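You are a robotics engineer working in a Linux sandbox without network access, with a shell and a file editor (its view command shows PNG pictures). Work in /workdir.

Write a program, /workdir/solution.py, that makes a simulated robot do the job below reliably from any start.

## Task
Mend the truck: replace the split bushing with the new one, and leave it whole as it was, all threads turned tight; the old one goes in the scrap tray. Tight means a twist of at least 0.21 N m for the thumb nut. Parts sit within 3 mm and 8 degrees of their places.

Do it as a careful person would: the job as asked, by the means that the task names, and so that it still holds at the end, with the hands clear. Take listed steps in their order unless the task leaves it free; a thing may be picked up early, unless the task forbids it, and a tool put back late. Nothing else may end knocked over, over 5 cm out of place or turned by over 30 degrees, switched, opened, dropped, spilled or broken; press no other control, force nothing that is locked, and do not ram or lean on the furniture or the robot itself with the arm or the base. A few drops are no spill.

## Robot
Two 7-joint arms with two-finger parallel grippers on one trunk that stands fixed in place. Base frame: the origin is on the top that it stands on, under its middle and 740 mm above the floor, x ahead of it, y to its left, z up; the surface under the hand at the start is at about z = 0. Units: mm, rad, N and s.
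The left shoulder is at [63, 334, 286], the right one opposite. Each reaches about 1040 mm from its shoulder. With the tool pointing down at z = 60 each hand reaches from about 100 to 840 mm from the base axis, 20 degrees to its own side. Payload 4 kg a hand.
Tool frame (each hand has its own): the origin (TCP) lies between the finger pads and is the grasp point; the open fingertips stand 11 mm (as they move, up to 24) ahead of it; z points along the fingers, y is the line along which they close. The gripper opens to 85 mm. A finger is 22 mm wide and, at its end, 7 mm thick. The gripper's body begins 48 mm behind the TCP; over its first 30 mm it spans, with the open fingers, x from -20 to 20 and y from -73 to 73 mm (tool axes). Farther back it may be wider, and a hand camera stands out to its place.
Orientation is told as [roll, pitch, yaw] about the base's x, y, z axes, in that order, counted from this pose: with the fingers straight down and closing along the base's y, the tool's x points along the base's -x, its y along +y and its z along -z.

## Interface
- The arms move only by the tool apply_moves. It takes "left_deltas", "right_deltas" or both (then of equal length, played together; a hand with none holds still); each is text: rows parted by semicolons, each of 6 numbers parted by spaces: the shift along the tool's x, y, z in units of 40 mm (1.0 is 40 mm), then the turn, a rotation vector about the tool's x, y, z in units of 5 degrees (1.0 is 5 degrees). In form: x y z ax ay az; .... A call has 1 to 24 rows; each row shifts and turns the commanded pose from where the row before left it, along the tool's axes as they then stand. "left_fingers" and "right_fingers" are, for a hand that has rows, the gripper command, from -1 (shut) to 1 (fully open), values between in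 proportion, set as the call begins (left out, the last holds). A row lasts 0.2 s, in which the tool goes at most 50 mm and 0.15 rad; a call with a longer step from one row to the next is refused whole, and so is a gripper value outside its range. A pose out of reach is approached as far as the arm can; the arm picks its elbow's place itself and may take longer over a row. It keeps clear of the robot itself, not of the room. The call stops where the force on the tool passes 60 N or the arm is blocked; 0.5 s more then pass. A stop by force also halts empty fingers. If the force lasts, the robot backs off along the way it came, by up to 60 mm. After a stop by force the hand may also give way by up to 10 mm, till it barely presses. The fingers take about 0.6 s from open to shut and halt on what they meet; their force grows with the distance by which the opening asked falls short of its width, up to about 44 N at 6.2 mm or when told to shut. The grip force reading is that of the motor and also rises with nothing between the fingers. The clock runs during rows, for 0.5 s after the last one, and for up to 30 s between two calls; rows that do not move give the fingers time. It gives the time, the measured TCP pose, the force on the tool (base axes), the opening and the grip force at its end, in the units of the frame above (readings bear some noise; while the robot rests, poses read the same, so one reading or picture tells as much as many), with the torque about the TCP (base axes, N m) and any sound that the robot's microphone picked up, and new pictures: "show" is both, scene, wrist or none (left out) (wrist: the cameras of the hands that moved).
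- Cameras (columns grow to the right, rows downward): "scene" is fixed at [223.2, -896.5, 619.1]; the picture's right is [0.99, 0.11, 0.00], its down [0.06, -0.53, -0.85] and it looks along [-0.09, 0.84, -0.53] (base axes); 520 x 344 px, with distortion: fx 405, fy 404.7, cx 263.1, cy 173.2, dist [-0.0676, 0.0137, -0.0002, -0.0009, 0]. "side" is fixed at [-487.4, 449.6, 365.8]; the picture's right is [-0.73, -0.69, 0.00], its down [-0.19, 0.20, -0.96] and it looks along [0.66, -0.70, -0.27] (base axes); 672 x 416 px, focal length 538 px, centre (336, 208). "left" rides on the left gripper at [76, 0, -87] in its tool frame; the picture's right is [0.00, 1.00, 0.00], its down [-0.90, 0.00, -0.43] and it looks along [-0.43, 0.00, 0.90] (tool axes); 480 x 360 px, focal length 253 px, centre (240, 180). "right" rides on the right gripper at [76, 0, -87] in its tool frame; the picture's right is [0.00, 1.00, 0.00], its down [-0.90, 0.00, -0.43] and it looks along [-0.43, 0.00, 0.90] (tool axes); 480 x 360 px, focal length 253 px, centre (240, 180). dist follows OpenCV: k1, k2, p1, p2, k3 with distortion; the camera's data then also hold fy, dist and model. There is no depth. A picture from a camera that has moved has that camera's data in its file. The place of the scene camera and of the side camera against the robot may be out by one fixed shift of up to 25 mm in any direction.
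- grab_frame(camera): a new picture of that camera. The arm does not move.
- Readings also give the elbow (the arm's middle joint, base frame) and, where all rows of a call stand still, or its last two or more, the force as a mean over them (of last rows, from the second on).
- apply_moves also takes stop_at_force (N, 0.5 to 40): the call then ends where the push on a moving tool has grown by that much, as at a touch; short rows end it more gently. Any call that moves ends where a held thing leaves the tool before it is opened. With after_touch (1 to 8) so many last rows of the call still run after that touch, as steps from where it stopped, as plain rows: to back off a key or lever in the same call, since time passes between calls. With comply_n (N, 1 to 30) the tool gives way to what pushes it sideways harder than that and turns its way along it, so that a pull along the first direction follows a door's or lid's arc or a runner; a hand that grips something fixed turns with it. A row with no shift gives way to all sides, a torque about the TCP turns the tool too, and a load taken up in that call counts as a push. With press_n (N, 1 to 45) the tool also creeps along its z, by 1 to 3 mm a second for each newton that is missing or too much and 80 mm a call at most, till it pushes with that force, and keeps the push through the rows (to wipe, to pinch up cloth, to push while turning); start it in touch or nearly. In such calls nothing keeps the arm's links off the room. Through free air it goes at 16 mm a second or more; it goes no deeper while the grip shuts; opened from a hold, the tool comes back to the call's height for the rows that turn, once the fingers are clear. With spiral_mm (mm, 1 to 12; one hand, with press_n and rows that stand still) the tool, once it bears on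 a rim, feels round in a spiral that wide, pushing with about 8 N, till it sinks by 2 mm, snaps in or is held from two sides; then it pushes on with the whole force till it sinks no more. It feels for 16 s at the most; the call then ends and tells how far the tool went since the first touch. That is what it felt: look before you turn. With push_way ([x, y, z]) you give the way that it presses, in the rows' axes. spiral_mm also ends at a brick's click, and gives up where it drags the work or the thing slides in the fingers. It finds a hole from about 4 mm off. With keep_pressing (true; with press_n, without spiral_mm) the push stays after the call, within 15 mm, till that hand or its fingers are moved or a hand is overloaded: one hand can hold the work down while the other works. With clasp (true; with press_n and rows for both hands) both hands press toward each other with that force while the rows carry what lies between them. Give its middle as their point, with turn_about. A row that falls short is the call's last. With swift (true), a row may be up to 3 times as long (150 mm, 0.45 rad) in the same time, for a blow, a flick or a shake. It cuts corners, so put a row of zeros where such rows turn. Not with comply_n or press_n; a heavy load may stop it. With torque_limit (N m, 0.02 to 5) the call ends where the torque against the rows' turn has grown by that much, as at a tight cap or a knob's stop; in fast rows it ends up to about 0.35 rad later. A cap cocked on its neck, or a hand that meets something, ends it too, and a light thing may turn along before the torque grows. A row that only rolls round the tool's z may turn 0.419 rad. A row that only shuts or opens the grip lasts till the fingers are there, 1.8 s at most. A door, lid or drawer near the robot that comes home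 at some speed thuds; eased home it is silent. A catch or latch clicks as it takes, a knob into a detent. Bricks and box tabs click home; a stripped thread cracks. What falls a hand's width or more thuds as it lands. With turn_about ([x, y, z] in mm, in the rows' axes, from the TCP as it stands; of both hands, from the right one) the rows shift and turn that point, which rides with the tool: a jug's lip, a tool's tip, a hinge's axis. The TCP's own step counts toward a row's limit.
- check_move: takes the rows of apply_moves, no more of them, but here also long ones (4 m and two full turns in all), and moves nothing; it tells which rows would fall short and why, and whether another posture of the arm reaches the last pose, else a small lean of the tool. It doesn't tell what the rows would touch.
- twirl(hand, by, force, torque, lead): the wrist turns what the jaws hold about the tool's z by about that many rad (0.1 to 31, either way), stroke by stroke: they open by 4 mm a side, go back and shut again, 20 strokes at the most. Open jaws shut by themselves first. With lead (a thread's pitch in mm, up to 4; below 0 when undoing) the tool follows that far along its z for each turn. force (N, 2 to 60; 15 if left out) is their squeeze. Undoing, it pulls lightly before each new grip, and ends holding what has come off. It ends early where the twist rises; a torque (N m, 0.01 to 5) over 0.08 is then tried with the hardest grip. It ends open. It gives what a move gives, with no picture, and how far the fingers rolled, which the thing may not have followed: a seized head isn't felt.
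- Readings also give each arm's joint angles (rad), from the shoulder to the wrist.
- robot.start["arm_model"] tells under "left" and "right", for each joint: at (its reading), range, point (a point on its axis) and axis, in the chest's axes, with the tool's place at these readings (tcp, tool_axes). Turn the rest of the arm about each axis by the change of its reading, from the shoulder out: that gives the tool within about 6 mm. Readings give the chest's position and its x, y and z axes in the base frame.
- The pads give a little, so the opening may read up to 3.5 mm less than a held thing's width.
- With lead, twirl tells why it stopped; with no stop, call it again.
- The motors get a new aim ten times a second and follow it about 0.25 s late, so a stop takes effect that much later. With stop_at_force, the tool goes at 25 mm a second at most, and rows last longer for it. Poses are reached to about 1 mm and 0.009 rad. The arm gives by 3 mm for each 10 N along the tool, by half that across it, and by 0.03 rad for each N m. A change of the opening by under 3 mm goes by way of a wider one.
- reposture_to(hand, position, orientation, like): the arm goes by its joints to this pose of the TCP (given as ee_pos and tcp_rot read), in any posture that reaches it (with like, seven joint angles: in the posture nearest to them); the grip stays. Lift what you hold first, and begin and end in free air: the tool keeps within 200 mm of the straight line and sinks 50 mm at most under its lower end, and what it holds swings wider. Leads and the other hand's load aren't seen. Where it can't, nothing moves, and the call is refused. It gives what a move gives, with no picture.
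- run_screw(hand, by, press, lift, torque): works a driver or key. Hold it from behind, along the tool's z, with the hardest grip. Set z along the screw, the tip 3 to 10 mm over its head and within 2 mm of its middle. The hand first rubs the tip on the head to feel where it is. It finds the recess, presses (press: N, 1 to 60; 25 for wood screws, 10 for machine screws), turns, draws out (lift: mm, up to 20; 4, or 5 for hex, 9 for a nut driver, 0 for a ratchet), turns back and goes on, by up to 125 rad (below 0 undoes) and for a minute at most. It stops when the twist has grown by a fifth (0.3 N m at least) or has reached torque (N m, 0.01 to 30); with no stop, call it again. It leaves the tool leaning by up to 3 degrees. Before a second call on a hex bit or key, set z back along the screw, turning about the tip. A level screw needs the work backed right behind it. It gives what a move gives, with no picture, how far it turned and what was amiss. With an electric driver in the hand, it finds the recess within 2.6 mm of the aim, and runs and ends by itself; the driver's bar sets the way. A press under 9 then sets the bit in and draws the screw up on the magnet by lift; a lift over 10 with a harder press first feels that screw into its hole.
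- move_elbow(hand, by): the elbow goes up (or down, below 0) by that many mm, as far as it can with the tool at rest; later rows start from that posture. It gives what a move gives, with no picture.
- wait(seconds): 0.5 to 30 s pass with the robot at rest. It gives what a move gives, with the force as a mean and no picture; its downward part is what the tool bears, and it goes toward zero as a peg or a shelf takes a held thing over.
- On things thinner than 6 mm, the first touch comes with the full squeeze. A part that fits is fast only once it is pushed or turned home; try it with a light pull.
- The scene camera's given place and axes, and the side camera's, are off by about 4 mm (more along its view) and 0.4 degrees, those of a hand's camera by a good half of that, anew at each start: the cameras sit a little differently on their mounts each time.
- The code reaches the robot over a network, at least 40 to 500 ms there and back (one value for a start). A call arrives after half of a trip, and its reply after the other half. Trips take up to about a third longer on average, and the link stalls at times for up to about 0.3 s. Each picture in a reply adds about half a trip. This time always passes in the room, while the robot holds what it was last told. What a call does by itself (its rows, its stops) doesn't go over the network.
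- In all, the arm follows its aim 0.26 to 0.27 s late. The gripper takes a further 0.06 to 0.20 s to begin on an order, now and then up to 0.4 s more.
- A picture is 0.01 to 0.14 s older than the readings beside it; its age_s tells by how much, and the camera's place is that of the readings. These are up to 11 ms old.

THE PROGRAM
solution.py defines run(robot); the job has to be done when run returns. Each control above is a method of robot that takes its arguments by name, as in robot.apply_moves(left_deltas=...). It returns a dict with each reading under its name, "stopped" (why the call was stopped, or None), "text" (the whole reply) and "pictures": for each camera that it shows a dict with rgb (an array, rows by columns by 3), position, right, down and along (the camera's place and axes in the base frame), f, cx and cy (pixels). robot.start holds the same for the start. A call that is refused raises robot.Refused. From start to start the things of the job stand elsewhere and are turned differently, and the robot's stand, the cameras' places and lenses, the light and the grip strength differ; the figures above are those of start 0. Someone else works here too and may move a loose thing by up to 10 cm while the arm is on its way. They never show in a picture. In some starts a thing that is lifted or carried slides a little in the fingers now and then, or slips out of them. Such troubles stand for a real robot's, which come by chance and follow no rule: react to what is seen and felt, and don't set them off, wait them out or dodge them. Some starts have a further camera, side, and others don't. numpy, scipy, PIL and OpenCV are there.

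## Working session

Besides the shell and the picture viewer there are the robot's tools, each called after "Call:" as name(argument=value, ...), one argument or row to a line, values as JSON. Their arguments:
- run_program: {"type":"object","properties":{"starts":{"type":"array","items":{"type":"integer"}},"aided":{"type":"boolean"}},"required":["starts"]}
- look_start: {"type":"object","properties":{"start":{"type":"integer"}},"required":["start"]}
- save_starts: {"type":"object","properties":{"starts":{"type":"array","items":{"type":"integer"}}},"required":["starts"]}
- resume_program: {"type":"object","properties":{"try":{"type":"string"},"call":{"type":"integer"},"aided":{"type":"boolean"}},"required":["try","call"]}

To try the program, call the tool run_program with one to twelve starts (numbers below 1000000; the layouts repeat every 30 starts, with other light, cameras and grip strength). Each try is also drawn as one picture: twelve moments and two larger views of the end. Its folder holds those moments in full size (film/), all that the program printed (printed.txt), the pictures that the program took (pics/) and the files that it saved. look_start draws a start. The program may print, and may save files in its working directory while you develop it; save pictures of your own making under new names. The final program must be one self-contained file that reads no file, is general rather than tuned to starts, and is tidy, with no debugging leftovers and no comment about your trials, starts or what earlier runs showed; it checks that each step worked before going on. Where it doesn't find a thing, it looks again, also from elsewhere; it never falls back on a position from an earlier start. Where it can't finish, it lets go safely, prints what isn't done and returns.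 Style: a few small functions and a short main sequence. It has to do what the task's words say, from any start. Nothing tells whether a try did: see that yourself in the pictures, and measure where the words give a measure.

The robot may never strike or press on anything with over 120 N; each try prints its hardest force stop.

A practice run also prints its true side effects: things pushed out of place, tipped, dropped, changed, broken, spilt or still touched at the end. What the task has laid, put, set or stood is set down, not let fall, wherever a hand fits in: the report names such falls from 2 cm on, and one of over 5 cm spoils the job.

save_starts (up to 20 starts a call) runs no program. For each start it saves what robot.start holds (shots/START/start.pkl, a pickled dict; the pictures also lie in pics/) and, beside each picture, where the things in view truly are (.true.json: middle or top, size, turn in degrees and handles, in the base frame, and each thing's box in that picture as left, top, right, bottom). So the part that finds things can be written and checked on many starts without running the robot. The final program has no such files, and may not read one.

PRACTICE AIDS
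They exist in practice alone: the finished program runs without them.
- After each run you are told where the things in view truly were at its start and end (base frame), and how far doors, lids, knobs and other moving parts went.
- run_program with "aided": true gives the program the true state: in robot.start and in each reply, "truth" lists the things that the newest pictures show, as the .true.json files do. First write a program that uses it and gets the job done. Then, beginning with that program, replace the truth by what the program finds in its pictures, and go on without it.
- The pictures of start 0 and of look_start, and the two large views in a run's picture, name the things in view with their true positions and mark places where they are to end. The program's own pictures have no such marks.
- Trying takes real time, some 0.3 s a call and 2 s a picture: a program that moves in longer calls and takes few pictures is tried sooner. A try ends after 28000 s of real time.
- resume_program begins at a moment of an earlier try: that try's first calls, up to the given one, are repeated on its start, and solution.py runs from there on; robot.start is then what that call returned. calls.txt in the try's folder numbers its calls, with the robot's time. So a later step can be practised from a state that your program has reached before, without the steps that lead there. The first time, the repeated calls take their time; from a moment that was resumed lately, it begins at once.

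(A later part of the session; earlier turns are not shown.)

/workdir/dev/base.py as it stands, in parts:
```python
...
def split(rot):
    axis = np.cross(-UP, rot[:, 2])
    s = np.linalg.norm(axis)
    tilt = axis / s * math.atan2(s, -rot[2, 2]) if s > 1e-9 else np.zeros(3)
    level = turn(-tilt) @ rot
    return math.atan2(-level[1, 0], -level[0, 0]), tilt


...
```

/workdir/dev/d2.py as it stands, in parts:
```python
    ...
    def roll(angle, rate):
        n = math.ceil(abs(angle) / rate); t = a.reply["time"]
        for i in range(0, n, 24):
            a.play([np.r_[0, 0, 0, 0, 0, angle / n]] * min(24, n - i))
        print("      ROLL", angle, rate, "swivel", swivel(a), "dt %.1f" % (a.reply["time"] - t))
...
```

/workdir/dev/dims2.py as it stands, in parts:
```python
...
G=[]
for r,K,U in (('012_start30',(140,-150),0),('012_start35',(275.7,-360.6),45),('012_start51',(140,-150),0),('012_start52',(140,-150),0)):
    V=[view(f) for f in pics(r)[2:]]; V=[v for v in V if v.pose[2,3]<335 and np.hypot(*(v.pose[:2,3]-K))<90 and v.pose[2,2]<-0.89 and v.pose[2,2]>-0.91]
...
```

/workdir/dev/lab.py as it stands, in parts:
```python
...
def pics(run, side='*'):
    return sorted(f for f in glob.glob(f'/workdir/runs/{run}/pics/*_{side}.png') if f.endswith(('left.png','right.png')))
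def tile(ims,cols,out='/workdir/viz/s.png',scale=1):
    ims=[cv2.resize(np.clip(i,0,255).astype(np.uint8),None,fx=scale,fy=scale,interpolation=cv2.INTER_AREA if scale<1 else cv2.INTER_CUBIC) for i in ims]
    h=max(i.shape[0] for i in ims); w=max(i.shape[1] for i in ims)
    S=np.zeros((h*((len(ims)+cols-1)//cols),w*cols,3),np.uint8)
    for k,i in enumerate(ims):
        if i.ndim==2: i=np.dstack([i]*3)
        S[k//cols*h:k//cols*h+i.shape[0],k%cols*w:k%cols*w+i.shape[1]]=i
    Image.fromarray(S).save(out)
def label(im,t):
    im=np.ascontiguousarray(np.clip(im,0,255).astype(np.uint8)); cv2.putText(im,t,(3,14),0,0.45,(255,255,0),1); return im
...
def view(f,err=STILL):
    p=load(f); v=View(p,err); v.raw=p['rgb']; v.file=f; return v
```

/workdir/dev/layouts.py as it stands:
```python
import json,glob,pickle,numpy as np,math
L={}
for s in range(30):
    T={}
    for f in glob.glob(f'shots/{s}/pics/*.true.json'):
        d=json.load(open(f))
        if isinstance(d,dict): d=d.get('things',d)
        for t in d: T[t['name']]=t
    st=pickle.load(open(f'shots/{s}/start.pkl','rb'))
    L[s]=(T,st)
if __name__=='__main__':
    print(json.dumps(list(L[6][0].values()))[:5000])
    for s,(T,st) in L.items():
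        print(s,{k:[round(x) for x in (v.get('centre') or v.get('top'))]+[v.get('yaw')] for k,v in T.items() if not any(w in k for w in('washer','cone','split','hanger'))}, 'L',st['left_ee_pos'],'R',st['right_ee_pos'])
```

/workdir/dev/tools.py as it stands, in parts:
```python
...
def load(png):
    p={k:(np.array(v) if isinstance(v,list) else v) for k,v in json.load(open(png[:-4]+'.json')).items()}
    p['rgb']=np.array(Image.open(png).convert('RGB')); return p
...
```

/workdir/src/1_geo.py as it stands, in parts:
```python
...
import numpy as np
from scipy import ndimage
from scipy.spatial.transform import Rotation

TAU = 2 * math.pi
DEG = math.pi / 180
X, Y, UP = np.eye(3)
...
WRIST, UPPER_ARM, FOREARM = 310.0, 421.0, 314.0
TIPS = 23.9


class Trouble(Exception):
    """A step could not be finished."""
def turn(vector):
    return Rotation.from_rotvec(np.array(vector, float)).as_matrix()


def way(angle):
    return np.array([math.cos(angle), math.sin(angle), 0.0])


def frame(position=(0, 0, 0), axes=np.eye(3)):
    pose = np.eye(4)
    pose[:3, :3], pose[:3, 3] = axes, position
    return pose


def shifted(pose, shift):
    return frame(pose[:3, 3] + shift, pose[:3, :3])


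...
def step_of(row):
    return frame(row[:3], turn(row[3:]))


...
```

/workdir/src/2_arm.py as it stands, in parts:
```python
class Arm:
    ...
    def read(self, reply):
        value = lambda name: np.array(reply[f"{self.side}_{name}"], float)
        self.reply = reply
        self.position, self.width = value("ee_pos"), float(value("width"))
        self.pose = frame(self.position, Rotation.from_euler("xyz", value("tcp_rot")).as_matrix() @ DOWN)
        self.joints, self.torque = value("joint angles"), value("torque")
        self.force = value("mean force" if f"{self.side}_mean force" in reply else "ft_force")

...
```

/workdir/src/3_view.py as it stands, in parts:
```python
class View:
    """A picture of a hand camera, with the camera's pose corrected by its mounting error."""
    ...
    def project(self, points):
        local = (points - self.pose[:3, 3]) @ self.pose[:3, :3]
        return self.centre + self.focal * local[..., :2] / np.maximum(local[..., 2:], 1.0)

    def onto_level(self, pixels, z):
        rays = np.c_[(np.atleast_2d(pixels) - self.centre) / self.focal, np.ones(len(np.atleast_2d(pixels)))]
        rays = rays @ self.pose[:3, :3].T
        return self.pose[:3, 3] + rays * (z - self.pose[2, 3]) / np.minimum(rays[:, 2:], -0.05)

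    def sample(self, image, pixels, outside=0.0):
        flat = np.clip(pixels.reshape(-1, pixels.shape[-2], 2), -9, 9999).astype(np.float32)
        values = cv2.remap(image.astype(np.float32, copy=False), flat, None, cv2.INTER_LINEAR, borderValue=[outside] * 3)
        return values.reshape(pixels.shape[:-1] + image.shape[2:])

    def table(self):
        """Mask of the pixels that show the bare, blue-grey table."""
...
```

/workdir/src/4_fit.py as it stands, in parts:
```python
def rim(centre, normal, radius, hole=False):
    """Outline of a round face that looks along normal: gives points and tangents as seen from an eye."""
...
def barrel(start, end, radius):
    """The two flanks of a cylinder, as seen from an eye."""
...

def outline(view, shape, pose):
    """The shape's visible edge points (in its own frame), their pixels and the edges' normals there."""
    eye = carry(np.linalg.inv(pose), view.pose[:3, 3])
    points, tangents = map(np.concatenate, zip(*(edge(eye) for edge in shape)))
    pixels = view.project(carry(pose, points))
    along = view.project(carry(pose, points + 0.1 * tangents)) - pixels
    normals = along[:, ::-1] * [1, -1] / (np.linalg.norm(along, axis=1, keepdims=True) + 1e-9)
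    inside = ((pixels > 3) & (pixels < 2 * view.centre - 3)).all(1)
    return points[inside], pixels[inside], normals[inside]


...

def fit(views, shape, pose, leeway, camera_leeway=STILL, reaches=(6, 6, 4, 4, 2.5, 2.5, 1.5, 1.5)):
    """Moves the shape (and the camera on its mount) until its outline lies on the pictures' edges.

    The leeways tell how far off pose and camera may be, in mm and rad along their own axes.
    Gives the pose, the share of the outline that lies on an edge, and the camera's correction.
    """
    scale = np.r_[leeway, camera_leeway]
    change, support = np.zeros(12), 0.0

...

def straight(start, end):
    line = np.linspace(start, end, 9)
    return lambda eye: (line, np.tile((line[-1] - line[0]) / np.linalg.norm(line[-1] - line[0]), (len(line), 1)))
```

```bash
cd /workdir && python3 - <<'E'
import re
s=open('src/4_fit.py').read()
i=s.index('\n\ndef straight'); st=s[i:]; s=s[:i]
s=s.replace('\n\ndef outline(', '''

def straight(start, end):
    line = np.linspace(start, end, 9)
    return lambda eye: (line, np.tile((line[-1] - line[0]) / np.linalg.norm(line[-1] - line[0]), (len(line), 1)))


def rectangle(left, right, half_width, z):
    """The straight stretches of a level rectangle's sides."""
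    corners = np.array([(left, -half_width, z), (left, half_width, z), (right, half_width, z), (right, -half_width, z)])
    return [straight(0.85 * a + 0.15 * b, 0.15 * a + 0.85 * b) for a, b in zip(corners, np.roll(corners, 1, axis=0))]


def outline(''',1)
s=s.rstrip('\n')+'''


def best_fit(views, shape, guesses, leeway, reaches):
    """The best of the fits from several first guesses, and its support."""
    fits = [fit(views, shape, guess, leeway, reaches=reaches)[:2] for guess in guesses]
    return max(fits, key=lambda result: result[1], default=(None, 0.0))
'''
s=s.replace("reaches=(6, 6, 4, 4, 2.5, 2.5, 1.5, 1.5)):","reaches=NEAR):")
open('src/4_fit.py','w').write(s)
s=open('src/1_geo.py').read()
s=s.replace("TIPS = 23.9\n","TIPS = 23.9\nNEAR = (5, 4, 3, 2.5, 2, 1.5, 1.5)\nFAR = (14, 14, 10, 10, 7) + NEAR\n")
open('src/1_geo.py','w').write(s)
E
cat > src/5_things.py <<'E'


def blobs(view, mask, level, least, most):
    """The patches of a mask whose area on that level lies between least and most (mm2), as points there."""
    labels, count = ndimage.label(ndimage.binary_opening(mask, iterations=2))
    patches = [view.onto_level(np.argwhere(labels == i + 1)[:, ::-1], level)[:, :2] for i in range(count)]
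    hulls = [cv2.convexHull(patch.astype(np.float32)) for patch in patches]
    return [hull for hull in hulls if least < cv2.contourArea(hull) < most]


def wheel_pairs(view, level):
    """Level frames between two teal wheels, y along their axle, facing either way."""
    wheels = [np.r_[cv2.minAreaRect(hull)[0], level] for hull in blobs(view, view.teal, level, 900, 9000)]
    return [frame((a + b) / 2, turn(UP * math.atan2(a[0] - b[0], b[1] - a[1])))
            for a in wheels for b in wheels if 140 < np.linalg.norm(a - b) < 220]


def hanger_edges(origin):
    """Wheels and hubs of a hanger whose axle's middle is at origin."""
    edges = []
    for out in (Y, -Y):
        at = lambda distance: origin + distance * out
        edges += [barrel(at(80), at(104), 32.5), barrel(at(67), at(70), 10.4),
                  rim(at(70.7), -out, 28.7, hole=True), rim(at(108.8), out, 31.3)]
    return edges


class Thing:
    """Something to be found in pictures, by first guesses and the fit of its edges."""

    pose, leeway, reaches = None, (10, 10, 0, 0, 0, 0.1), FAR

    def find(self, view):
        pose, support = best_fit([view], self.shape, self.guesses(view), self.leeway, self.reaches)
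        print(f"       find {self.name}: {support:.2f}", None if pose is None else (pose[:3, 3], Rotation.from_matrix(pose[:3, :3]).as_euler("xyz", True)))  #DEBUG
        return pose if support > 0.42 else None


class Truck(Thing):
    """The whole truck: origin on the table under the kingpin, x towards the axle."""

    name = "truck"
    shape = (hanger_edges(AXLE + 55 * UP) + rectangle(-39.8, 89.6, 49.66, 16.5)
             + [rim(92.95 * UP, UP, 14.5), rim(PIN_TOP * UP, UP, 4.27, hole=True)])

    def guesses(self, view):
        return [pair @ frame(-AXLE - 55 * UP) for pair in wheel_pairs(view, AXLE[2] + 55)]


class Tray(Thing):
    name = "scrap tray"
    shape = rectangle(-55, 55, 45, 28)

    def guesses(self, view):
        boxes = [cv2.minAreaRect(hull) for hull in blobs(view, view.red, 28, 5000, 16000)]
        return [frame((*middle, 0), turn(UP * (angle + 90 * (size[1] > size[0])) * DEG)) for middle, size, angle in boxes]


class Hanger(Thing):
    """Origin under the middle of its ring, x towards the axle and the tail by which it is held."""

    name, seat, width = "wheel hanger", 55.0, 23.5
    leeway = (8, 8, 5, 0.03, 0.12, 0.1)
    shape = hanger_edges(AXLE) + [rim(5.85 * UP, UP, 17.65, hole=True), rim(5.85 * UP, UP, 5.45, hole=True),
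                                  straight((59.3, -9, 9.2), (59.3, 9, 9.2))]
    lying = frame(32.5 * UP, turn(Y * -24 * DEG)) @ frame(-AXLE)

    def guesses(self, view):
        return [self.pose] + [shifted(pair, -32.5 * UP) @ self.lying for pair in wheel_pairs(view, 32.5)]


class Ring(Thing):
    """A round part with a hole: origin in the middle of its underside."""

    leeway, reaches = (3, 3, 5, 0, 0, 0), NEAR
    lying = np.eye(4)

    def __init__(self, name, colour, seat, height, width, top, bottom):
        self.name, self.colour, self.seat, self.height, self.width, self.radius = name, colour, seat, height, width, top
        bevel = 0.5 + 0.5 * (top > 14)
        self.shape = [rim((height - bevel) * UP, UP, top), rim((height - 0.2) * UP, UP, 4.85, hole=True),
                      rim((bevel - 0.4) * UP, -UP, bottom)]

    def guesses(self, view):
        """Places where the view, seen from straight above, has two concentric rims with this colour between."""
        centre = view.onto_level(view.centre, self.height)[0]
        step = 0.9 * np.linalg.norm(centre - view.pose[:3, 3]) / view.focal
        offsets = np.dstack([*np.mgrid[-330:331, -330:331], np.zeros((661, 661))]) * step
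        pixels = view.project(centre + offsets)
        down, across = np.gradient(view.sample(view.tone, pixels), axis=(0, 1))
        slopes = down + 1j * across
        edges = (slopes**2).sum(2) / ((abs(slopes) ** 2).sum(2) + 0.2**2)
        span = int(self.radius / step) + 4
        spokes = (offsets[..., 0] + 1j * offsets[..., 1])[330 - span:331 + span, 330 - span:331 + span]
        bands = [np.exp(-((abs(spokes) - radius) / step) ** 2) for radius in (self.radius, 4.85)]
        rims = (0.6 * bands[0] / bands[0].sum() + 0.4 * bands[1] / bands[1].sum()) * np.exp(-2j * np.angle(spokes))
        face = (abs(spokes) > 6) & (abs(spokes) < self.radius - 1)
        coloured = fftconvolve(view.sample(getattr(view, self.colour), pixels), face / face.sum(), "same")
        score = fftconvolve(edges, rims, "same").real * np.minimum(coloured / 0.7, 1)
        peaks = np.argwhere((score == ndimage.maximum_filter(score, span)) & (score > 0.25))
        peaks = sorted(peaks, key=lambda peak: -score[tuple(peak)])[:4]
        self.scores = [round(score[tuple(p)], 2) for p in peaks]  #DEBUG
        return [frame(centre + offsets[tuple(peak)] - self.height * UP) for peak in peaks]
E
python3 - <<'E'
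s=open('/workdir/src/1_geo.py').read()
s=s.replace("from scipy import ndimage\n","from scipy import ndimage\nfrom scipy.signal import fftconvolve\n")
s=s.replace("TIPS = 23.9\n","TIPS = 23.9\nPIN_TOP, AXLE = 94.6, np.array([32.8, 0.0, 11.5])\n")
open('/workdir/src/1_geo.py','w').write(s)
E
cat > dev/col.py <<'E'
exec(open('/workdir/dev/lab.py').read())
import pickle; P,err=pickle.load(open('dev/dims.pkl','rb'))
def col(v,p,h,r):
    a=np.linspace(0,TAU,24)[:,None]; pts=np.array(p)+h*UP+r*(np.cos(a)*X+np.sin(a)*Y)
    px=v.project(pts)
    if not((px>3)&(px<[476,200])).all(): return None
    c=np.median(v.sample(v.rgb,px),0); t=np.median(v.rgb[v.table()],0) if v.table().any() else c*0
    hsv=cv2.cvtColor(c[None,None].astype(np.float32),cv2.COLOR_RGB2HSV)[0,0]
    return c.round(), hsv.round(2), round(float(c.max()/t.max()),2), t.round()
for name,pos,h,r,L in (('nut',(299.3,-529.9,0),16,9,[(9,62),(9,74),(11,200),(10,116),(10,117),(11,168)]),('washer',(270.6,-570.3,0),6,9,[(9,74),(9,86),(11,165),(11,180),(11,168),(10,115),(10,116)]),('cone',(320.4,-599.2,0),12,8,[(9,86),(11,165),(10,115)]),('new',(379,-547,0),15,9,[(10,116),(10,117),(9,86)]),('old',(346.4,-431.3,40),15,9,[(10,116),(10,117),(10,119)]),('wood',(346.4-22,-431.3-22,0),17,5,[(10,116),(10,117),(10,119)])):
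    for rr,n in L:
        v=view(f'runs/{rr:03d}_start23/pics/{n:03d}_right.png',err); print(name,n,col(v,pos,h,r))
exec(open('dev/layouts.py').read().split("if __name__")[0])
for s in range(30):
    T,st=L[s]
    for side in ('left','right'):
        v=View(st['pictures'][side]); c=np.array(T['new bushing']['centre']); c[2]=T['new bushing']['foot_top_z'][0]
        x=col(v,c,15,8.5)
        b=np.array(T['peg board']['centre']); b[2]=0; y=col(v,b,10,15)
        if x: print(s,side,'new',x)
        if y: print(s,side,'    board',y[:3])
E
python3 dev/col.py
```

```text
nut 62 None
nut 74 None
nut 200 None
nut 116 (array([90., 89., 88.], dtype=float32), array([22.5 ,  0.02, 90.35], dtype=float32), 0.76, array([ 96., 108., 119.], dtype=float32))
nut 117 None
nut 168 None
washer 74 (array([119.,  99.,  76.], dtype=float32), array([ 32.6 ,   0.37, 119.11], dtype=float32), 1.06, array([ 90., 102., 112.], dtype=float32))
washer 86 (array([139., 124., 109.], dtype=float32), array([ 30.26,   0.22, 139.45], dtype=float32), 1.27, array([ 89., 100., 110.], dtype=float32))
washer 165 (array([116., 102.,  88.], dtype=float32), array([ 30.84,   0.24, 116.27], dtype=float32), 1.25, array([75., 85., 93.], dtype=float32))
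washer 180 None
washer 168 (array([140., 129., 116.], dtype=float32), array([ 31.36,   0.17, 140.02], dtype=float32), 1.41, array([ 79.,  90., 100.], dtype=float32))
washer 115 (array([255., 255., 254.], dtype=float32), array([ 62.33,   0.  , 254.67], dtype=float32), 2.25, array([ 86.,  99., 113.], dtype=float32))
washer 116 None
cone 86 None
cone 165 None
cone 115 (array([211.,  92.,  80.], dtype=float32), array([  5.44,   0.62, 211.22], dtype=float32), 1.87, array([ 86.,  99., 113.], dtype=float32))
new 116 (array([247., 174.,  47.], dtype=float32), array([ 38.02,   0.81, 247.42], dtype=float32), 2.09, array([ 96., 108., 119.], dtype=float32))
new 117 (array([239., 169.,  52.], dtype=float32), array([ 37.7 ,   0.78, 238.57], dtype=float32), 2.04, array([ 95., 107., 117.], dtype=float32))
new 86 None
old 116 (array([100.,  79.,  54.], dtype=float32), array([ 32.29,   0.46, 100.47], dtype=float32), 0.85, array([ 96., 108., 119.], dtype=float32))
old 117 (array([117.,  93.,  68.], dtype=float32), array([ 30.9 ,   0.41, 116.91], dtype=float32), 1.0, array([ 95., 107., 117.], dtype=float32))
old 119 None
wood 116 (array([171., 120.,  75.], dtype=float32), array([ 28.12,   0.56, 171.13], dtype=float32), 1.44, array([ 96., 108., 119.], dtype=float32))
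wood 117 (array([181., 133.,  92.], dtype=float32), array([ 28.03,   0.49, 180.6 ], dtype=float32), 1.54, array([ 95., 107., 117.], dtype=float32))
wood 119 (array([170., 118.,  74.], dtype=float32), array([ 27.68,   0.57, 169.97], dtype=float32), 1.41, array([ 98., 111., 120.], dtype=float32))
2 right new (array([150., 109.,  42.], dtype=float32), array([ 37.25,   0.72, 149.72], dtype=float32), 2.03, array([56., 66., 74.], dtype=float32))
3 right new (array([144., 105.,  42.], dtype=float32), array([ 37.26,   0.71, 144.35], dtype=float32), 1.6, array([64., 80., 90.], dtype=float32))
3 right     board (array([128.,  99.,  56.], dtype=float32), array([ 35.82,   0.56, 127.79], dtype=float32), 1.42)
4 right new (array([182., 128.,  39.], dtype=float32), array([ 37.47,   0.78, 181.72], dtype=float32), 2.0, array([71., 81., 91.], dtype=float32))
4 right     board (array([153., 113.,  73.], dtype=float32), array([ 29.98,   0.52, 152.86], dtype=float32), 1.68)
5 left new (array([121.,  83.,  29.], dtype=float32), array([ 35.11,   0.76, 120.68], dtype=float32), 2.08, array([52., 57., 58.], dtype=float32))
5 right new (array([152., 105.,  24.], dtype=float32), array([ 37.89,   0.84, 152.03], dtype=float32), 1.83, array([65., 76., 83.], dtype=float32))
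5 right     board (array([143., 108.,  72.], dtype=float32), array([ 30.8 ,   0.5 , 142.67], dtype=float32), 1.71)
6 right new (array([162., 119.,  45.], dtype=float32), array([ 37.99,   0.72, 162.21], dtype=float32), 1.84, array([70., 83., 88.], dtype=float32))
6 right     board (array([143., 112.,  69.], dtype=float32), array([ 34.31,   0.51, 143.04], dtype=float32), 1.62)
7 right new (array([189., 138.,  36.], dtype=float32), array([ 40.02,   0.81, 189.1 ], dtype=float32), 1.77, array([ 79.,  94., 107.], dtype=float32))
7 right     board (array([156., 122.,  81.], dtype=float32), array([ 33.12,   0.48, 156.38], dtype=float32), 1.46)
9 right new (array([189., 133.,  57.], dtype=float32), array([ 34.48,   0.7 , 189.26], dtype=float32), 2.12, array([76., 85., 89.], dtype=float32))
9 right     board (array([170., 125.,  77.], dtype=float32), array([ 30.92,   0.54, 169.56], dtype=float32), 1.9)
10 right new (array([99., 71., 31.], dtype=float32), array([35.08,  0.69, 99.18], dtype=float32), 1.27, array([54., 66., 78.], dtype=float32))
10 right     board (array([120.,  93.,  64.], dtype=float32), array([ 31.31,   0.47, 120.46], dtype=float32), 1.54)
11 left new (array([137.,  97.,  29.], dtype=float32), array([ 38.1 ,   0.79, 136.54], dtype=float32), 1.87, array([55., 66., 73.], dtype=float32))
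11 right new (array([135.,  95.,  22.], dtype=float32), array([ 38.97,   0.84, 135.18], dtype=float32), 1.69, array([61., 71., 80.], dtype=float32))
11 right     board (array([126.,  95.,  61.], dtype=float32), array([ 30.98,   0.51, 126.26], dtype=float32), 1.58)
12 right new (array([161., 116.,  33.], dtype=float32), array([ 38.77,   0.79, 161.24], dtype=float32), 1.94, array([62., 73., 83.], dtype=float32))
13 right new (array([183., 136.,  57.], dtype=float32), array([ 37.69,   0.69, 183.1 ], dtype=float32), 1.87, array([74., 86., 98.], dtype=float32))
13 right     board (array([155., 118.,  76.], dtype=float32), array([ 31.95,   0.51, 155.49], dtype=float32), 1.59)
14 right new (array([123.,  86.,  39.], dtype=float32), array([ 33.97,   0.68, 122.55], dtype=float32), 1.43, array([67., 77., 86.], dtype=float32))
14 right     board (array([153., 114.,  69.], dtype=float32), array([ 32.46,   0.55, 152.86], dtype=float32), 1.79)
15 left new (array([125.,  85.,  24.], dtype=float32), array([ 36.07,   0.81, 124.85], dtype=float32), 2.19, array([47., 53., 57.], dtype=float32))
15 right new (array([131.,  95.,  34.], dtype=float32), array([ 37.7 ,   0.74, 130.81], dtype=float32), 1.77, array([55., 65., 74.], dtype=float32))
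15 right     board (array([120.,  92.,  59.], dtype=float32), array([ 32.2 ,   0.51, 120.  ], dtype=float32), 1.63)
17 right new (array([166., 115.,  35.], dtype=float32), array([ 36.34,   0.79, 166.47], dtype=float32), 2.19, array([62., 70., 76.], dtype=float32))
17 right     board (array([134.,  96.,  59.], dtype=float32), array([ 30.12,   0.56, 133.81], dtype=float32), 1.76)
18 right new (array([142.,  95.,  21.], dtype=float32), array([ 36.77,   0.85, 142.07], dtype=float32), 1.66, array([66., 75., 85.], dtype=float32))
18 right     board (array([129.,  93.,  60.], dtype=float32), array([ 29.35,   0.54, 128.79], dtype=float32), 1.51)
19 right new (array([136., 101.,  42.], dtype=float32), array([ 37.57,   0.69, 135.82], dtype=float32), 2.19, array([47., 56., 62.], dtype=float32))
19 right     board (array([103.,  78.,  45.], dtype=float32), array([ 33.7 ,   0.57, 103.44], dtype=float32), 1.67)
23 right new (array([225., 164.,  64.], dtype=float32), array([ 37.45,   0.72, 224.83], dtype=float32), 1.89, array([ 94., 107., 119.], dtype=float32))
24 right new (array([190., 143.,  50.], dtype=float32), array([ 40.03,   0.74, 190.07], dtype=float32), 1.99, array([69., 84., 95.], dtype=float32))
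24 right     board (array([139., 108.,  68.], dtype=float32), array([ 33.68,   0.51, 138.78], dtype=float32), 1.46)
25 right new (array([145., 102.,  37.], dtype=float32), array([ 36.1 ,   0.75, 145.49], dtype=float32), 1.49, array([74., 86., 98.], dtype=float32))
26 right new (array([210., 154.,  50.], dtype=float32), array([ 39.01,   0.76, 210.16], dtype=float32), 2.11, array([ 82.,  93., 100.], dtype=float32))
26 right     board (array([168., 124.,  72.], dtype=float32), array([ 32.16,   0.57, 168.3 ], dtype=float32), 1.69)
27 left new (array([80., 59., 41.], dtype=float32), array([26.79,  0.49, 80.37], dtype=float32), 1.18, array([54., 64., 68.], dtype=float32))
27 right new (array([126.,  97.,  33.], dtype=float32), array([ 40.93,   0.74, 126.39], dtype=float32), 1.41, array([59., 77., 90.], dtype=float32))
27 right     board (array([130., 109.,  74.], dtype=float32), array([ 37.23,   0.43, 129.72], dtype=float32), 1.44)
29 right new (array([163., 116.,  48.], dtype=float32), array([ 35.2 ,   0.7 , 163.29], dtype=float32), 1.82, array([68., 79., 90.], dtype=float32))
29 right     board (array([155., 117.,  73.], dtype=float32), array([ 32.39,   0.53, 154.81], dtype=float32), 1.73)
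```

```bash
cd /workdir && cat > src/3_view.py <<'E'


class View:
    """A picture of a hand camera with masks of its colours, and the camera's corrected pose."""

    def __init__(self, picture, error):
        axes = np.c_[picture["right"], picture["down"], picture["along"]]
        self.pose = frame(picture["position"], Rotation.from_matrix(axes).as_matrix()) @ step_of(error)
        self.focal, self.centre = picture["f"], np.array([picture["cx"], picture["cy"]]) - 0.5
        rgb = cv2.GaussianBlur(picture["rgb"].astype(np.float32), (0, 0), 0.7)
        self.tone = np.sqrt(rgb)
        hue, saturation, value = cv2.split(cv2.cvtColor(rgb, cv2.COLOR_RGB2HSV))
        self.table = table_mask(rgb)
        light = value / np.median(value[self.table] if self.table.any() else value)
        warm = (hue > 17) & (hue < 52)
        self.orange, self.wood = warm & (saturation > 0.62), warm & (saturation > 0.33)
        self.brown = self.wood & (saturation < 0.75) & (light < 1.3)
        self.red = ((hue < 17) | (hue > 340)) & (saturation > 0.42)
        self.teal = (hue > 115) & (hue < 185) & (saturation > 0.2) & ~self.table
        self.black = (light < 0.55) | ((saturation < 0.13) & (light < 1.2))
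        self.steel = (light > 0.45) & (saturation < 0.5)

    def project(self, points):
        local = (points - self.pose[:3, 3]) @ self.pose[:3, :3]
        return self.centre + self.focal * local[..., :2] / np.maximum(local[..., 2:], 1.0)

    def onto_level(self, pixels, z):
        rays = np.insert((np.atleast_2d(pixels) - self.centre) / self.focal, 2, 1.0, axis=1) @ self.pose[:3, :3].T
        return self.pose[:3, 3] + rays * (z - self.pose[2, 3]) / np.minimum(rays[:, 2:], -0.05)


def sample(image, pixels, outside=0.0):
    flat = np.clip(pixels.reshape(-1, pixels.shape[-2], 2), -9, 9999).astype(np.float32)
    values = cv2.remap(image.astype(np.float32, copy=False), flat, None, cv2.INTER_LINEAR, borderValue=[outside] * 3)
    return values.reshape(pixels.shape[:-1] + image.shape[2:])


def table_mask(rgb):
    """The pixels that show the bare, blue-grey table."""
    red, green, blue = cv2.split(np.log(cv2.GaussianBlur(rgb, (0, 0), 1.0) + 4))
    cool, greenish = blue - red, green - (red + blue) / 2
    mask = (cool > 0.05) & (greenish < 0.2) & (rgb.max(2) > 30)
    for _ in range(2):
        if mask.any():
            usual = [np.median(channel[mask]) for channel in (cool, greenish, green)]
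            mask = (cool > usual[0] - 0.13) & (abs(greenish - usual[1]) < 0.09) & (abs(green - usual[2]) < 0.5)
    return ndimage.binary_opening(mask, iterations=2, border_value=1)


class Bench:
    """Maps of the table: where it is bare, and how high the things on it may be."""

    CELL, TOP = 10.0, 280.0
    CORNER = np.array([-300.0, -1000.0])
    CELLS = np.dstack(np.mgrid[0:130, 0:180]) * CELL + CORNER
    LEVELS = np.arange(0, TOP + 50, CELL)

    def __init__(self):
        self.seen_through = np.zeros((len(self.LEVELS), *self.CELLS.shape[:2]), bool)
        self.votes, self.low = np.zeros((2, *self.CELLS.shape[:2]))

    def add(self, view):
        """Space is free where the table is seen through it; wood and the red tray are low."""
        pixels = view.project(np.stack([np.insert(self.CELLS, 2, z, axis=2) for z in self.LEVELS]))
        table = sample(view.table, pixels, outside=-9)
        clear_of_fingers = (table[0] >= 0) & (pixels[0, ..., 1] < 210)
        self.seen_through |= table > 0.9
        self.votes += np.where(table[0] > 0.5, 1.0, -0.6 * clear_of_fingers)
        self.low += (sample(view.wood | view.red, pixels[1]) - 0.4) * clear_of_fingers
        self.bare = ndimage.binary_opening(self.votes > 0.5, iterations=2)
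        outline = cv2.convexHull(np.argwhere(self.bare.T).astype(np.int32))
        on_table = cv2.fillConvexPoly(np.zeros(self.bare.shape, np.uint8), outline, 1) > 0
        clear = ndimage.minimum_filter1d(self.seen_through, 4, axis=0, origin=-2)
        height = np.where(clear.any(0), np.minimum(self.LEVELS[clear.argmax(0)], self.TOP), self.TOP)
        low = ndimage.binary_dilation(ndimage.binary_opening(self.low > 0.2), iterations=2)
        height = np.where(on_table & low & (self.votes < 0.5), np.minimum(height, 20), height)
        self.height = ndimage.maximum_filter(np.where(on_table, height, self.TOP), 3)

    def at(self, layer, points):
        cells = np.round((points[..., :2] - self.CORNER) / self.CELL).astype(int)
        return layer[tuple(np.moveaxis(np.clip(cells, 0, np.array(layer.shape) - 1), -1, 0))]
E
sed -i 's/view\.sample(/sample(/g' src/4_fit.py src/5_things.py
cat > dev/t1.py <<'E'
exec(open('/workdir/dev/lab.py').read())
NEW=Ring("new bushing","orange",40,15,24.6,12.55,12.1)
ims=[]
for r in ('012_start30','012_start35','012_start51','012_start52'):
    F=pics(r); print(r)
    b=Bench()
    for f in F[2:]:
        v=view(f); t=time.time(); print('  ',f[-14:],v.pose[:3,3])
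        if v.pose[2,3]>230: b.add(v)
        t1=time.time()
        Truck().find(v); t2=time.time(); Tray().find(v); t3=time.time(); NEW.find(v); print('          ',NEW.scores,'%.2f %.2f %.2f %.2f'%(t1-t,t2-t1,t3-t2,time.time()-t3))
    ims+=[b.height*0.9,b.bare*255.]
tile([i[::-1,::-1] for i in ims],2,scale=3)
E
python3 dev/t1.py 2>&1 | sed 's/array//g' | grep -v "0.00 None" | cut -c1-150
```

```text
012_start30
   s/002_left.png [207.4  20.4 487.2]
       find truck: 0.81 (([ 140.1 , -147.83,    0.  ]), ([0.  , 0.  , 0.15]))
       find scrap tray: 0.74 (([117.88, 173.37,   0.  ]), ([ 0.  ,  0.  , 89.34]))
       find new bushing: 0.92 (([  31.17, -219.06,   -0.57]), ([0., 0., 0.]))
           [np.float64(0.95), np.float64(0.38)] 0.08 0.05 0.01 0.09
   /006_right.png [ 259.5 -498.6  488.2]
       find new bushing: 0.70 (([  29.77, -219.01,    0.55]), ([0., 0., 0.]))
           [np.float64(0.27)] 0.04 0.00 0.00 0.09
   s/010_left.png [  79.4 -105.7  327.3]
       find truck: 0.72 (([ 140.23, -148.86,    0.  ]), ([0.  , 0.  , 0.19]))
       find new bushing: 0.86 (([  32.61, -219.89,   -1.34]), ([0., 0., 0.]))
           [np.float64(0.97)] 0.03 0.05 0.00 0.09
   s/011_left.png [  96.5 -211.2  326.4]
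       find truck: 0.64 (([ 139.9 , -149.74,    0.  ]), ([ 0.  ,  0.  , -0.19]))
       find new bushing: 0.91 (([  33.09, -218.47,   -2.57]), ([0., 0., 0.]))
           [np.float64(0.95)] 0.03 0.05 0.00 0.09
   s/012_left.png [ 202.  -193.6  326.3]
       find truck: 0.58 (([ 140.19, -149.72,    0.  ]), ([0.  , 0.  , 0.51]))
       find scrap tray: 0.68 (([117.72, 177.43,   0.  ]), ([ 0.  ,  0.  , 90.44]))
       find new bushing: 0.99 (([  32.84, -218.23,   -2.39]), ([0., 0., 0.]))
           [np.float64(0.96)] 0.03 0.05 0.01 0.09
   s/014_left.png [184.7 -88.1 326.7]
       find truck: 0.61 (([ 140.3 , -149.64,    0.  ]), ([0. , 0. , 0.1]))
       find new bushing: 0.95 (([  31.76, -219.12,   -1.22]), ([0., 0., 0.]))
           [np.float64(0.96)] 0.04 0.06 0.00 0.10
   s/015_left.png [186.4 -88.3 235.4]
       find truck: 0.40 (([ 195.63, -155.35,    0.  ]), ([  0.  ,   0.  , 173.78]))
       find new bushing: 0.99 (([  32.11, -220.41,   -1.86]), ([0., 0., 0.]))
           [np.float64(0.97)] 0.04 0.11 0.00 0.10
   s/016_left.png [184.9 -88.8 236.8]
       find truck: 0.40 (([ 150.09, -154.29,    0.  ]), ([0.  , 0.  , 5.96]))
       find new bushing: 0.99 (([  31.99, -219.78,   -1.86]), ([0., 0., 0.]))
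           [np.float64(0.96)] 0.04 0.12 0.00 0.10
   s/018_left.png [ 200.4 -194.5  236.9]
       find truck: 0.59 (([ 140.16, -151.29,    0.  ]), ([0.  , 0.  , 1.19]))
       find new bushing: 0.97 (([  31.77, -219.26,   -2.93]), ([0., 0., 0.]))
           [np.float64(0.96)] 0.04 0.06 0.00 0.10
   s/019_left.png [  94.2 -211.1  236.9]
       find truck: 0.51 (([ 138.17, -150.3 ,    0.  ]), ([0.  , 0.  , 0.73]))
           [] 0.04 0.06 0.00 0.10
   s/021_left.png [  78.6 -105.9  237.5]
       find truck: 0.47 (([ 140.01, -148.55,    0.  ]), ([0.  , 0.  , 0.02]))
       find new bushing: 0.97 (([  33.22, -220.4 ,   -3.21]), ([0., 0., 0.]))
           [np.float64(0.96)] 0.05 0.06 0.00 0.10
   s/029_left.png [  21.9 -274.8  330.7]
       find truck: 0.46 (([ 137.61, -151.18,    0.  ]), ([ 0.  ,  0.  , -0.06]))
       find new bushing: 0.94 (([  30.93, -219.59,   -2.19]), ([0., 0., 0.]))
           [np.float64(0.94), np.float64(0.25)] 0.04 0.06 0.00 0.11
   s/030_left.png [  21.8 -274.8  330.7]
       find truck: 0.45 (([ 137.3 , -151.42,    0.  ]), ([ 0.  ,  0.  , -0.06]))
       find new bushing: 0.91 (([  30.76, -219.48,   -3.01]), ([0., 0., 0.]))
           [np.float64(0.93), np.float64(0.28)] 0.04 0.05 0.00 0.10
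   s/032_left.png [  21.8 -274.8  330.7]
       find truck: 0.47 (([ 137.29, -151.42,    0.  ]), ([ 0.  ,  0.  , -0.08]))
       find new bushing: 0.92 (([  30.75, -219.39,   -3.05]), ([0., 0., 0.]))
           [np.float64(0.93), np.float64(0.26)] 0.04 0.05 0.00 0.11
   s/041_left.png [202.6 110.2 234.6]
       find scrap tray: 0.78 (([122.53, 176.18,   0.  ]), ([ 0.  ,  0.  , 90.36]))
           [] 0.04 0.00 0.02 0.09
   s/042_left.png [200.9 109.6 195.6]
       find scrap tray: 0.78 (([122.89, 175.48,   0.  ]), ([ 0.  ,  0.  , 90.03]))
           [] 0.00 0.00 0.02 0.09
012_start35
   s/002_left.png [210.1  17.8 490.8]
       find scrap tray: 0.45 (([  36.27, -137.87,    0.  ]), ([  0.  ,   0.  , 134.87]))
           [] 0.04 0.00 0.01 0.09
   s/003_left.png [209.3  18.5 489.8]
       find scrap tray: 0.47 (([  36.52, -138.11,    0.  ]), ([  0.  ,   0.  , 134.98]))
           [] 0.04 0.00 0.01 0.09
   /007_right.png [ 258.2 -498.2  488.2]
       find truck: 0.68 (([ 275.24, -359.34,    0.  ]), ([ 0.  ,  0.  , 45.13]))
       find scrap tray: 0.46 (([  35.34, -154.53,    0.  ]), ([  0.  ,   0.  , 135.51]))
       find new bushing: 0.97 (([ 397.57, -254.57,    0.22]), ([0., 0., 0.]))
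           [np.float64(0.95)] 0.04 0.05 0.01 0.10
   /012_right.png [ 215.6 -404.8  328.8]
       find truck: 0.45 (([ 321.7 , -313.98,    0.  ]), ([   0.  ,    0.  , -134.81]))
       find new bushing: 0.92 (([ 398.96, -256.16,   -0.26]), ([0., 0., 0.]))
           [np.float64(0.93)] 0.04 0.06 0.00 0.10
   /013_right.png [ 322.9 -421.7  327.2]
       find truck: 0.70 (([ 277.44, -359.72,    0.  ]), ([ 0.  ,  0.  , 45.03]))
       find scrap tray: 0.60 (([  31.23, -140.7 ,    0.  ]), ([  0.  ,   0.  , 136.17]))
       find new bushing: 0.98 (([ 400.54, -255.49,    1.38]), ([0., 0., 0.]))
           [np.float64(0.93)] 0.05 0.05 0.01 0.10
   /015_right.png [ 339.  -315.8  327. ]
       find truck: 0.55 (([ 276.18, -358.33,    0.  ]), ([ 0.  ,  0.  , 45.15]))
           [] 0.04 0.06 0.00 0.09
   /016_right.png [ 231.8 -298.6  326.7]
       find truck: 0.75 (([ 275.07, -359.88,    0.  ]), ([ 0.  ,  0.  , 45.13]))
       find new bushing: 0.98 (([ 397.03, -254.62,    0.59]), ([0., 0., 0.]))
           [np.float64(0.94)] 0.04 0.05 0.00 0.10
   /018_right.png [ 231.  -299.5  240.4]
       find truck: 0.52 (([ 275.58, -360.58,    0.  ]), ([ 0.  ,  0.  , 45.18]))
       find new bushing: 0.98 (([ 397.46, -254.45,    1.27]), ([0., 0., 0.]))
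           [np.float64(0.93)] 0.04 0.05 0.00 0.10
   /019_right.png [ 337.7 -313.5  235.8]
       find truck: 0.45 (([ 275.39, -359.03,    0.  ]), ([ 0.  ,  0.  , 45.41]))
           [] 0.04 0.06 0.00 0.09
   /020_right.png [ 321.9 -421.1  236.8]
       find truck: 0.37 (([ 273.36, -341.23,    0.  ]), ([ 0. ,  0. , 40.1]))
       find scrap tray: 0.16 (([  60.72, -178.02,    0.  ]), ([ 0.  ,  0.  , 36.58]))
       find new bushing: 0.99 (([ 400.18, -255.53,    2.33]), ([0., 0., 0.]))
           [np.float64(0.95)] 0.04 0.05 0.01 0.10
   /022_right.png [ 215.  -405.7  235.8]
       find new bushing: 0.99 (([ 399.33, -255.46,    0.56]), ([0., 0., 0.]))
           [np.float64(0.93)] 0.04 0.00 0.00 0.10
   /032_right.png [ 359.3 -323.7  272. ]
       find new bushing: 0.95 (([ 398.58, -257.25,    0.93]), ([0., 0., 0.]))
           [np.float64(0.95)] 0.04 0.01 0.00 0.10
   /033_right.png [ 358.2 -322.7  227.3]
       find new bushing: 0.97 (([ 398.44, -257.73,    2.79]), ([0., 0., 0.]))
           [np.float64(0.94)] 0.00 0.00 0.00 0.10
   /042_right.png [  18.  -140.2  291.2]
       find scrap tray: 0.55 (([  30.5 , -142.96,    0.  ]), ([  0.  ,   0.  , 135.31]))
           [] 0.04 0.00 0.02 0.09
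   /044_right.png [  18.5 -140.9  291.4]
       find scrap tray: 0.67 (([  29.88, -143.04,    0.  ]), ([  0.  ,   0.  , 135.29]))
           [] 0.08 0.00 0.02 0.09
   /045_right.png [  19.5 -142.7  252.7]
       find scrap tray: 0.45 (([  31.79, -141.48,    0.  ]), ([  0.  ,   0.  , 135.55]))
           [] 0.04 0.00 0.02 0.08
012_start51
   s/002_left.png [210.3  17.9 487.7]
       find truck: 0.87 (([ 139.16, -147.57,    0.  ]), ([ 0.  ,  0.  , -0.25]))
       find scrap tray: 0.67 (([119.62, 175.95,   0.  ]), ([ 0.  ,  0.  , 89.97]))
       find new bushing: 1.00 (([ 188.42, -351.98,   -0.16]), ([0., 0., 0.]))
           [np.float64(0.94)] 0.04 0.05 0.01 0.10
   /006_right.png [ 256.1 -499.8  490. ]
       find new bushing: 0.84 (([ 192.41, -359.16,    0.6 ]), ([0., 0., 0.]))
           [np.float64(0.9)] 0.04 0.00 0.00 0.10
   s/011_left.png [  78.5 -106.1  326.2]
       find truck: 0.83 (([ 140.5 , -149.54,    0.  ]), ([ 0.  ,  0.  , -0.05]))
           [] 0.04 0.06 0.00 0.09
   s/012_left.png [  95.7 -211.8  326.6]
       find truck: 0.78 (([ 138.5 , -150.05,    0.  ]), ([ 0.  ,  0.  , -0.25]))
           [] 0.04 0.06 0.00 0.09
   s/013_left.png [ 201.2 -195.4  328.1]
       find truck: 0.79 (([ 139.61, -151.09,    0.  ]), ([0., 0., 0.]))
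       find scrap tray: 0.56 (([117.89, 171.47,   0.  ]), ([ 0.  ,  0.  , 91.98]))
           [] 0.04 0.06 0.01 0.09
   s/015_left.png [184.2 -88.4 326.2]
       find truck: 0.84 (([ 140.62, -150.51,    0.  ]), ([ 0.  ,  0.  , -0.17]))
       find new bushing: 0.60 (([ 190.18, -344.14,    0.66]), ([0., 0., 0.]))
           [np.float64(0.33)] 0.04 0.06 0.00 0.10
   s/016_left.png [182.9 -87.6 236.7]
       find truck: 0.40 (([ 196.16, -156.78,   -0.  ]), ([  0.  ,   0.  , 173.45]))
           [] 0.04 0.11 0.00 0.09
   s/017_left.png [ 202.  -194.2  237.9]
       find truck: 0.57 (([ 140.12, -151.68,    0.  ]), ([0.  , 0.  , 0.17]))
           [] 0.04 0.06 0.00 0.09
   s/019_left.png [  95.9 -211.6  234.9]
       find truck: 0.64 (([ 138.77, -150.7 ,   -0.  ]), ([0.  , 0.  , 0.14]))
           [] 0.05 0.06 0.00 0.09
   s/020_left.png [  79.7 -105.5  237.6]
       find truck: 0.45 (([ 205.32, -150.12,    0.  ]), ([  0. ,   0. , 179.9]))
           [] 0.04 0.06 0.00 0.09
   s/037_left.png [201.6 106.5 234. ]
       find scrap tray: 0.62 (([122.8 , 180.22,   0.  ]), ([ 0.  ,  0.  , 90.09]))
           [] 0.04 0.00 0.02 0.08
   s/039_left.png [202.1 108.6 234.5]
       find scrap tray: 0.63 (([122.81, 180.46,   0.  ]), ([ 0.  ,  0.  , 90.17]))
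           [] 0.04 0.00 0.02 0.08
   s/040_left.png [201.2 109.5 194.3]
       find scrap tray: 0.79 (([123.66, 177.59,   0.  ]), ([ 0.  ,  0.  , 89.99]))
           [] 0.00 0.00 0.02 0.08
012_start52
   s/002_left.png [208.8  20.3 488.8]
       find truck: 0.83 (([ 140.26, -146.85,    0.  ]), ([ 0.  ,  0.  , -0.22]))
       find scrap tray: 0.67 (([123.78, 177.2 ,   0.  ]), ([ 0.  ,  0.  , 89.97]))
       find new bushing: 0.41 (([ 188.51, -107.55,   -1.28]), ([0., 0., 0.]))
           [np.float64(0.34)] 0.04 0.05 0.01 0.10
   /006_right.png [ 258.5 -499.   488.1]
       find new bushing: 0.93 (([ 212.84, -433.75,    0.66]), ([0., 0., 0.]))
           [np.float64(0.91)] 0.04 0.00 0.00 0.10
   s/010_left.png [  78.4 -106.5  325. ]
       find truck: 0.88 (([ 140.39, -148.79,    0.  ]), ([ 0.  ,  0.  , -0.07]))
       find new bushing: 0.36 (([ 218.35, -110.33,    0.33]), ([0., 0., 0.]))
           [np.float64(0.3)] 0.04 0.06 0.00 0.10
   s/011_left.png [  96.3 -212.3  326.8]
       find truck: 0.87 (([ 139.69, -149.4 ,    0.  ]), ([ 0.  ,  0.  , -0.09]))
       find new bushing: 0.39 (([ 217.61, -186.64,    0.35]), ([0., 0., 0.]))
           [np.float64(0.29), np.float64(0.27)] 0.04 0.06 0.00 0.11
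   s/013_left.png [ 202.7 -194.8  327.3]
       find truck: 0.89 (([ 139.82, -150.44,    0.  ]), ([ 0.  ,  0.  , -0.09]))
       find scrap tray: 0.65 (([122.86, 177.31,   0.  ]), ([ 0.  ,  0.  , 90.68]))
           [] 0.04 0.06 0.01 0.09
   s/014_left.png [184.7 -88.1 326.4]
       find truck: 0.86 (([ 140.78, -149.74,    0.  ]), ([ 0.  ,  0.  , -0.15]))
       find new bushing: 0.74 (([ 211.38, -445.27,    0.  ]), ([0., 0., 0.]))
           [np.float64(0.33)] 0.05 0.06 0.00 0.10
   s/016_left.png [185.5 -87.2 235.9]
       find truck: 0.37 (([ 130.67, -147.09,    0.  ]), ([ 0.  ,  0.  , -6.87]))
       find new bushing: 0.25 (([ 218.91, -109.3 ,   -0.09]), ([0., 0., 0.]))
           [np.float64(0.26)] 0.04 0.11 0.00 0.10
   s/017_left.png [ 201.8 -194.1  237.7]
       find truck: 0.77 (([ 140.11, -150.32,    0.  ]), ([ 0.  ,  0.  , -0.06]))
           [] 0.04 0.06 0.00 0.09
   s/019_left.png [  95.6 -210.8  236.9]
       find truck: 0.86 (([ 139.66, -149.5 ,    0.  ]), ([0.  , 0.  , 0.02]))
           [] 0.04 0.06 0.00 0.09
   s/020_left.png [  78.8 -105.9  237.2]
       find truck: 0.82 (([ 140.15, -148.68,    0.  ]), ([ 0.  ,  0.  , -0.09]))
           [] 0.04 0.06 0.00 0.09
   s/038_left.png [204.2 110.  233.3]
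       find scrap tray: 0.62 (([124.06, 182.54,   0.  ]), ([ 0.  ,  0.  , 89.89]))
           [] 0.04 0.00 0.02 0.08
   s/040_left.png [202.3 108.9 194.3]
       find scrap tray: 0.60 (([124.24, 179.26,   0.  ]), ([ 0.  ,  0.  , 89.94]))
           [] 0.00 0.00 0.02 0.08
```

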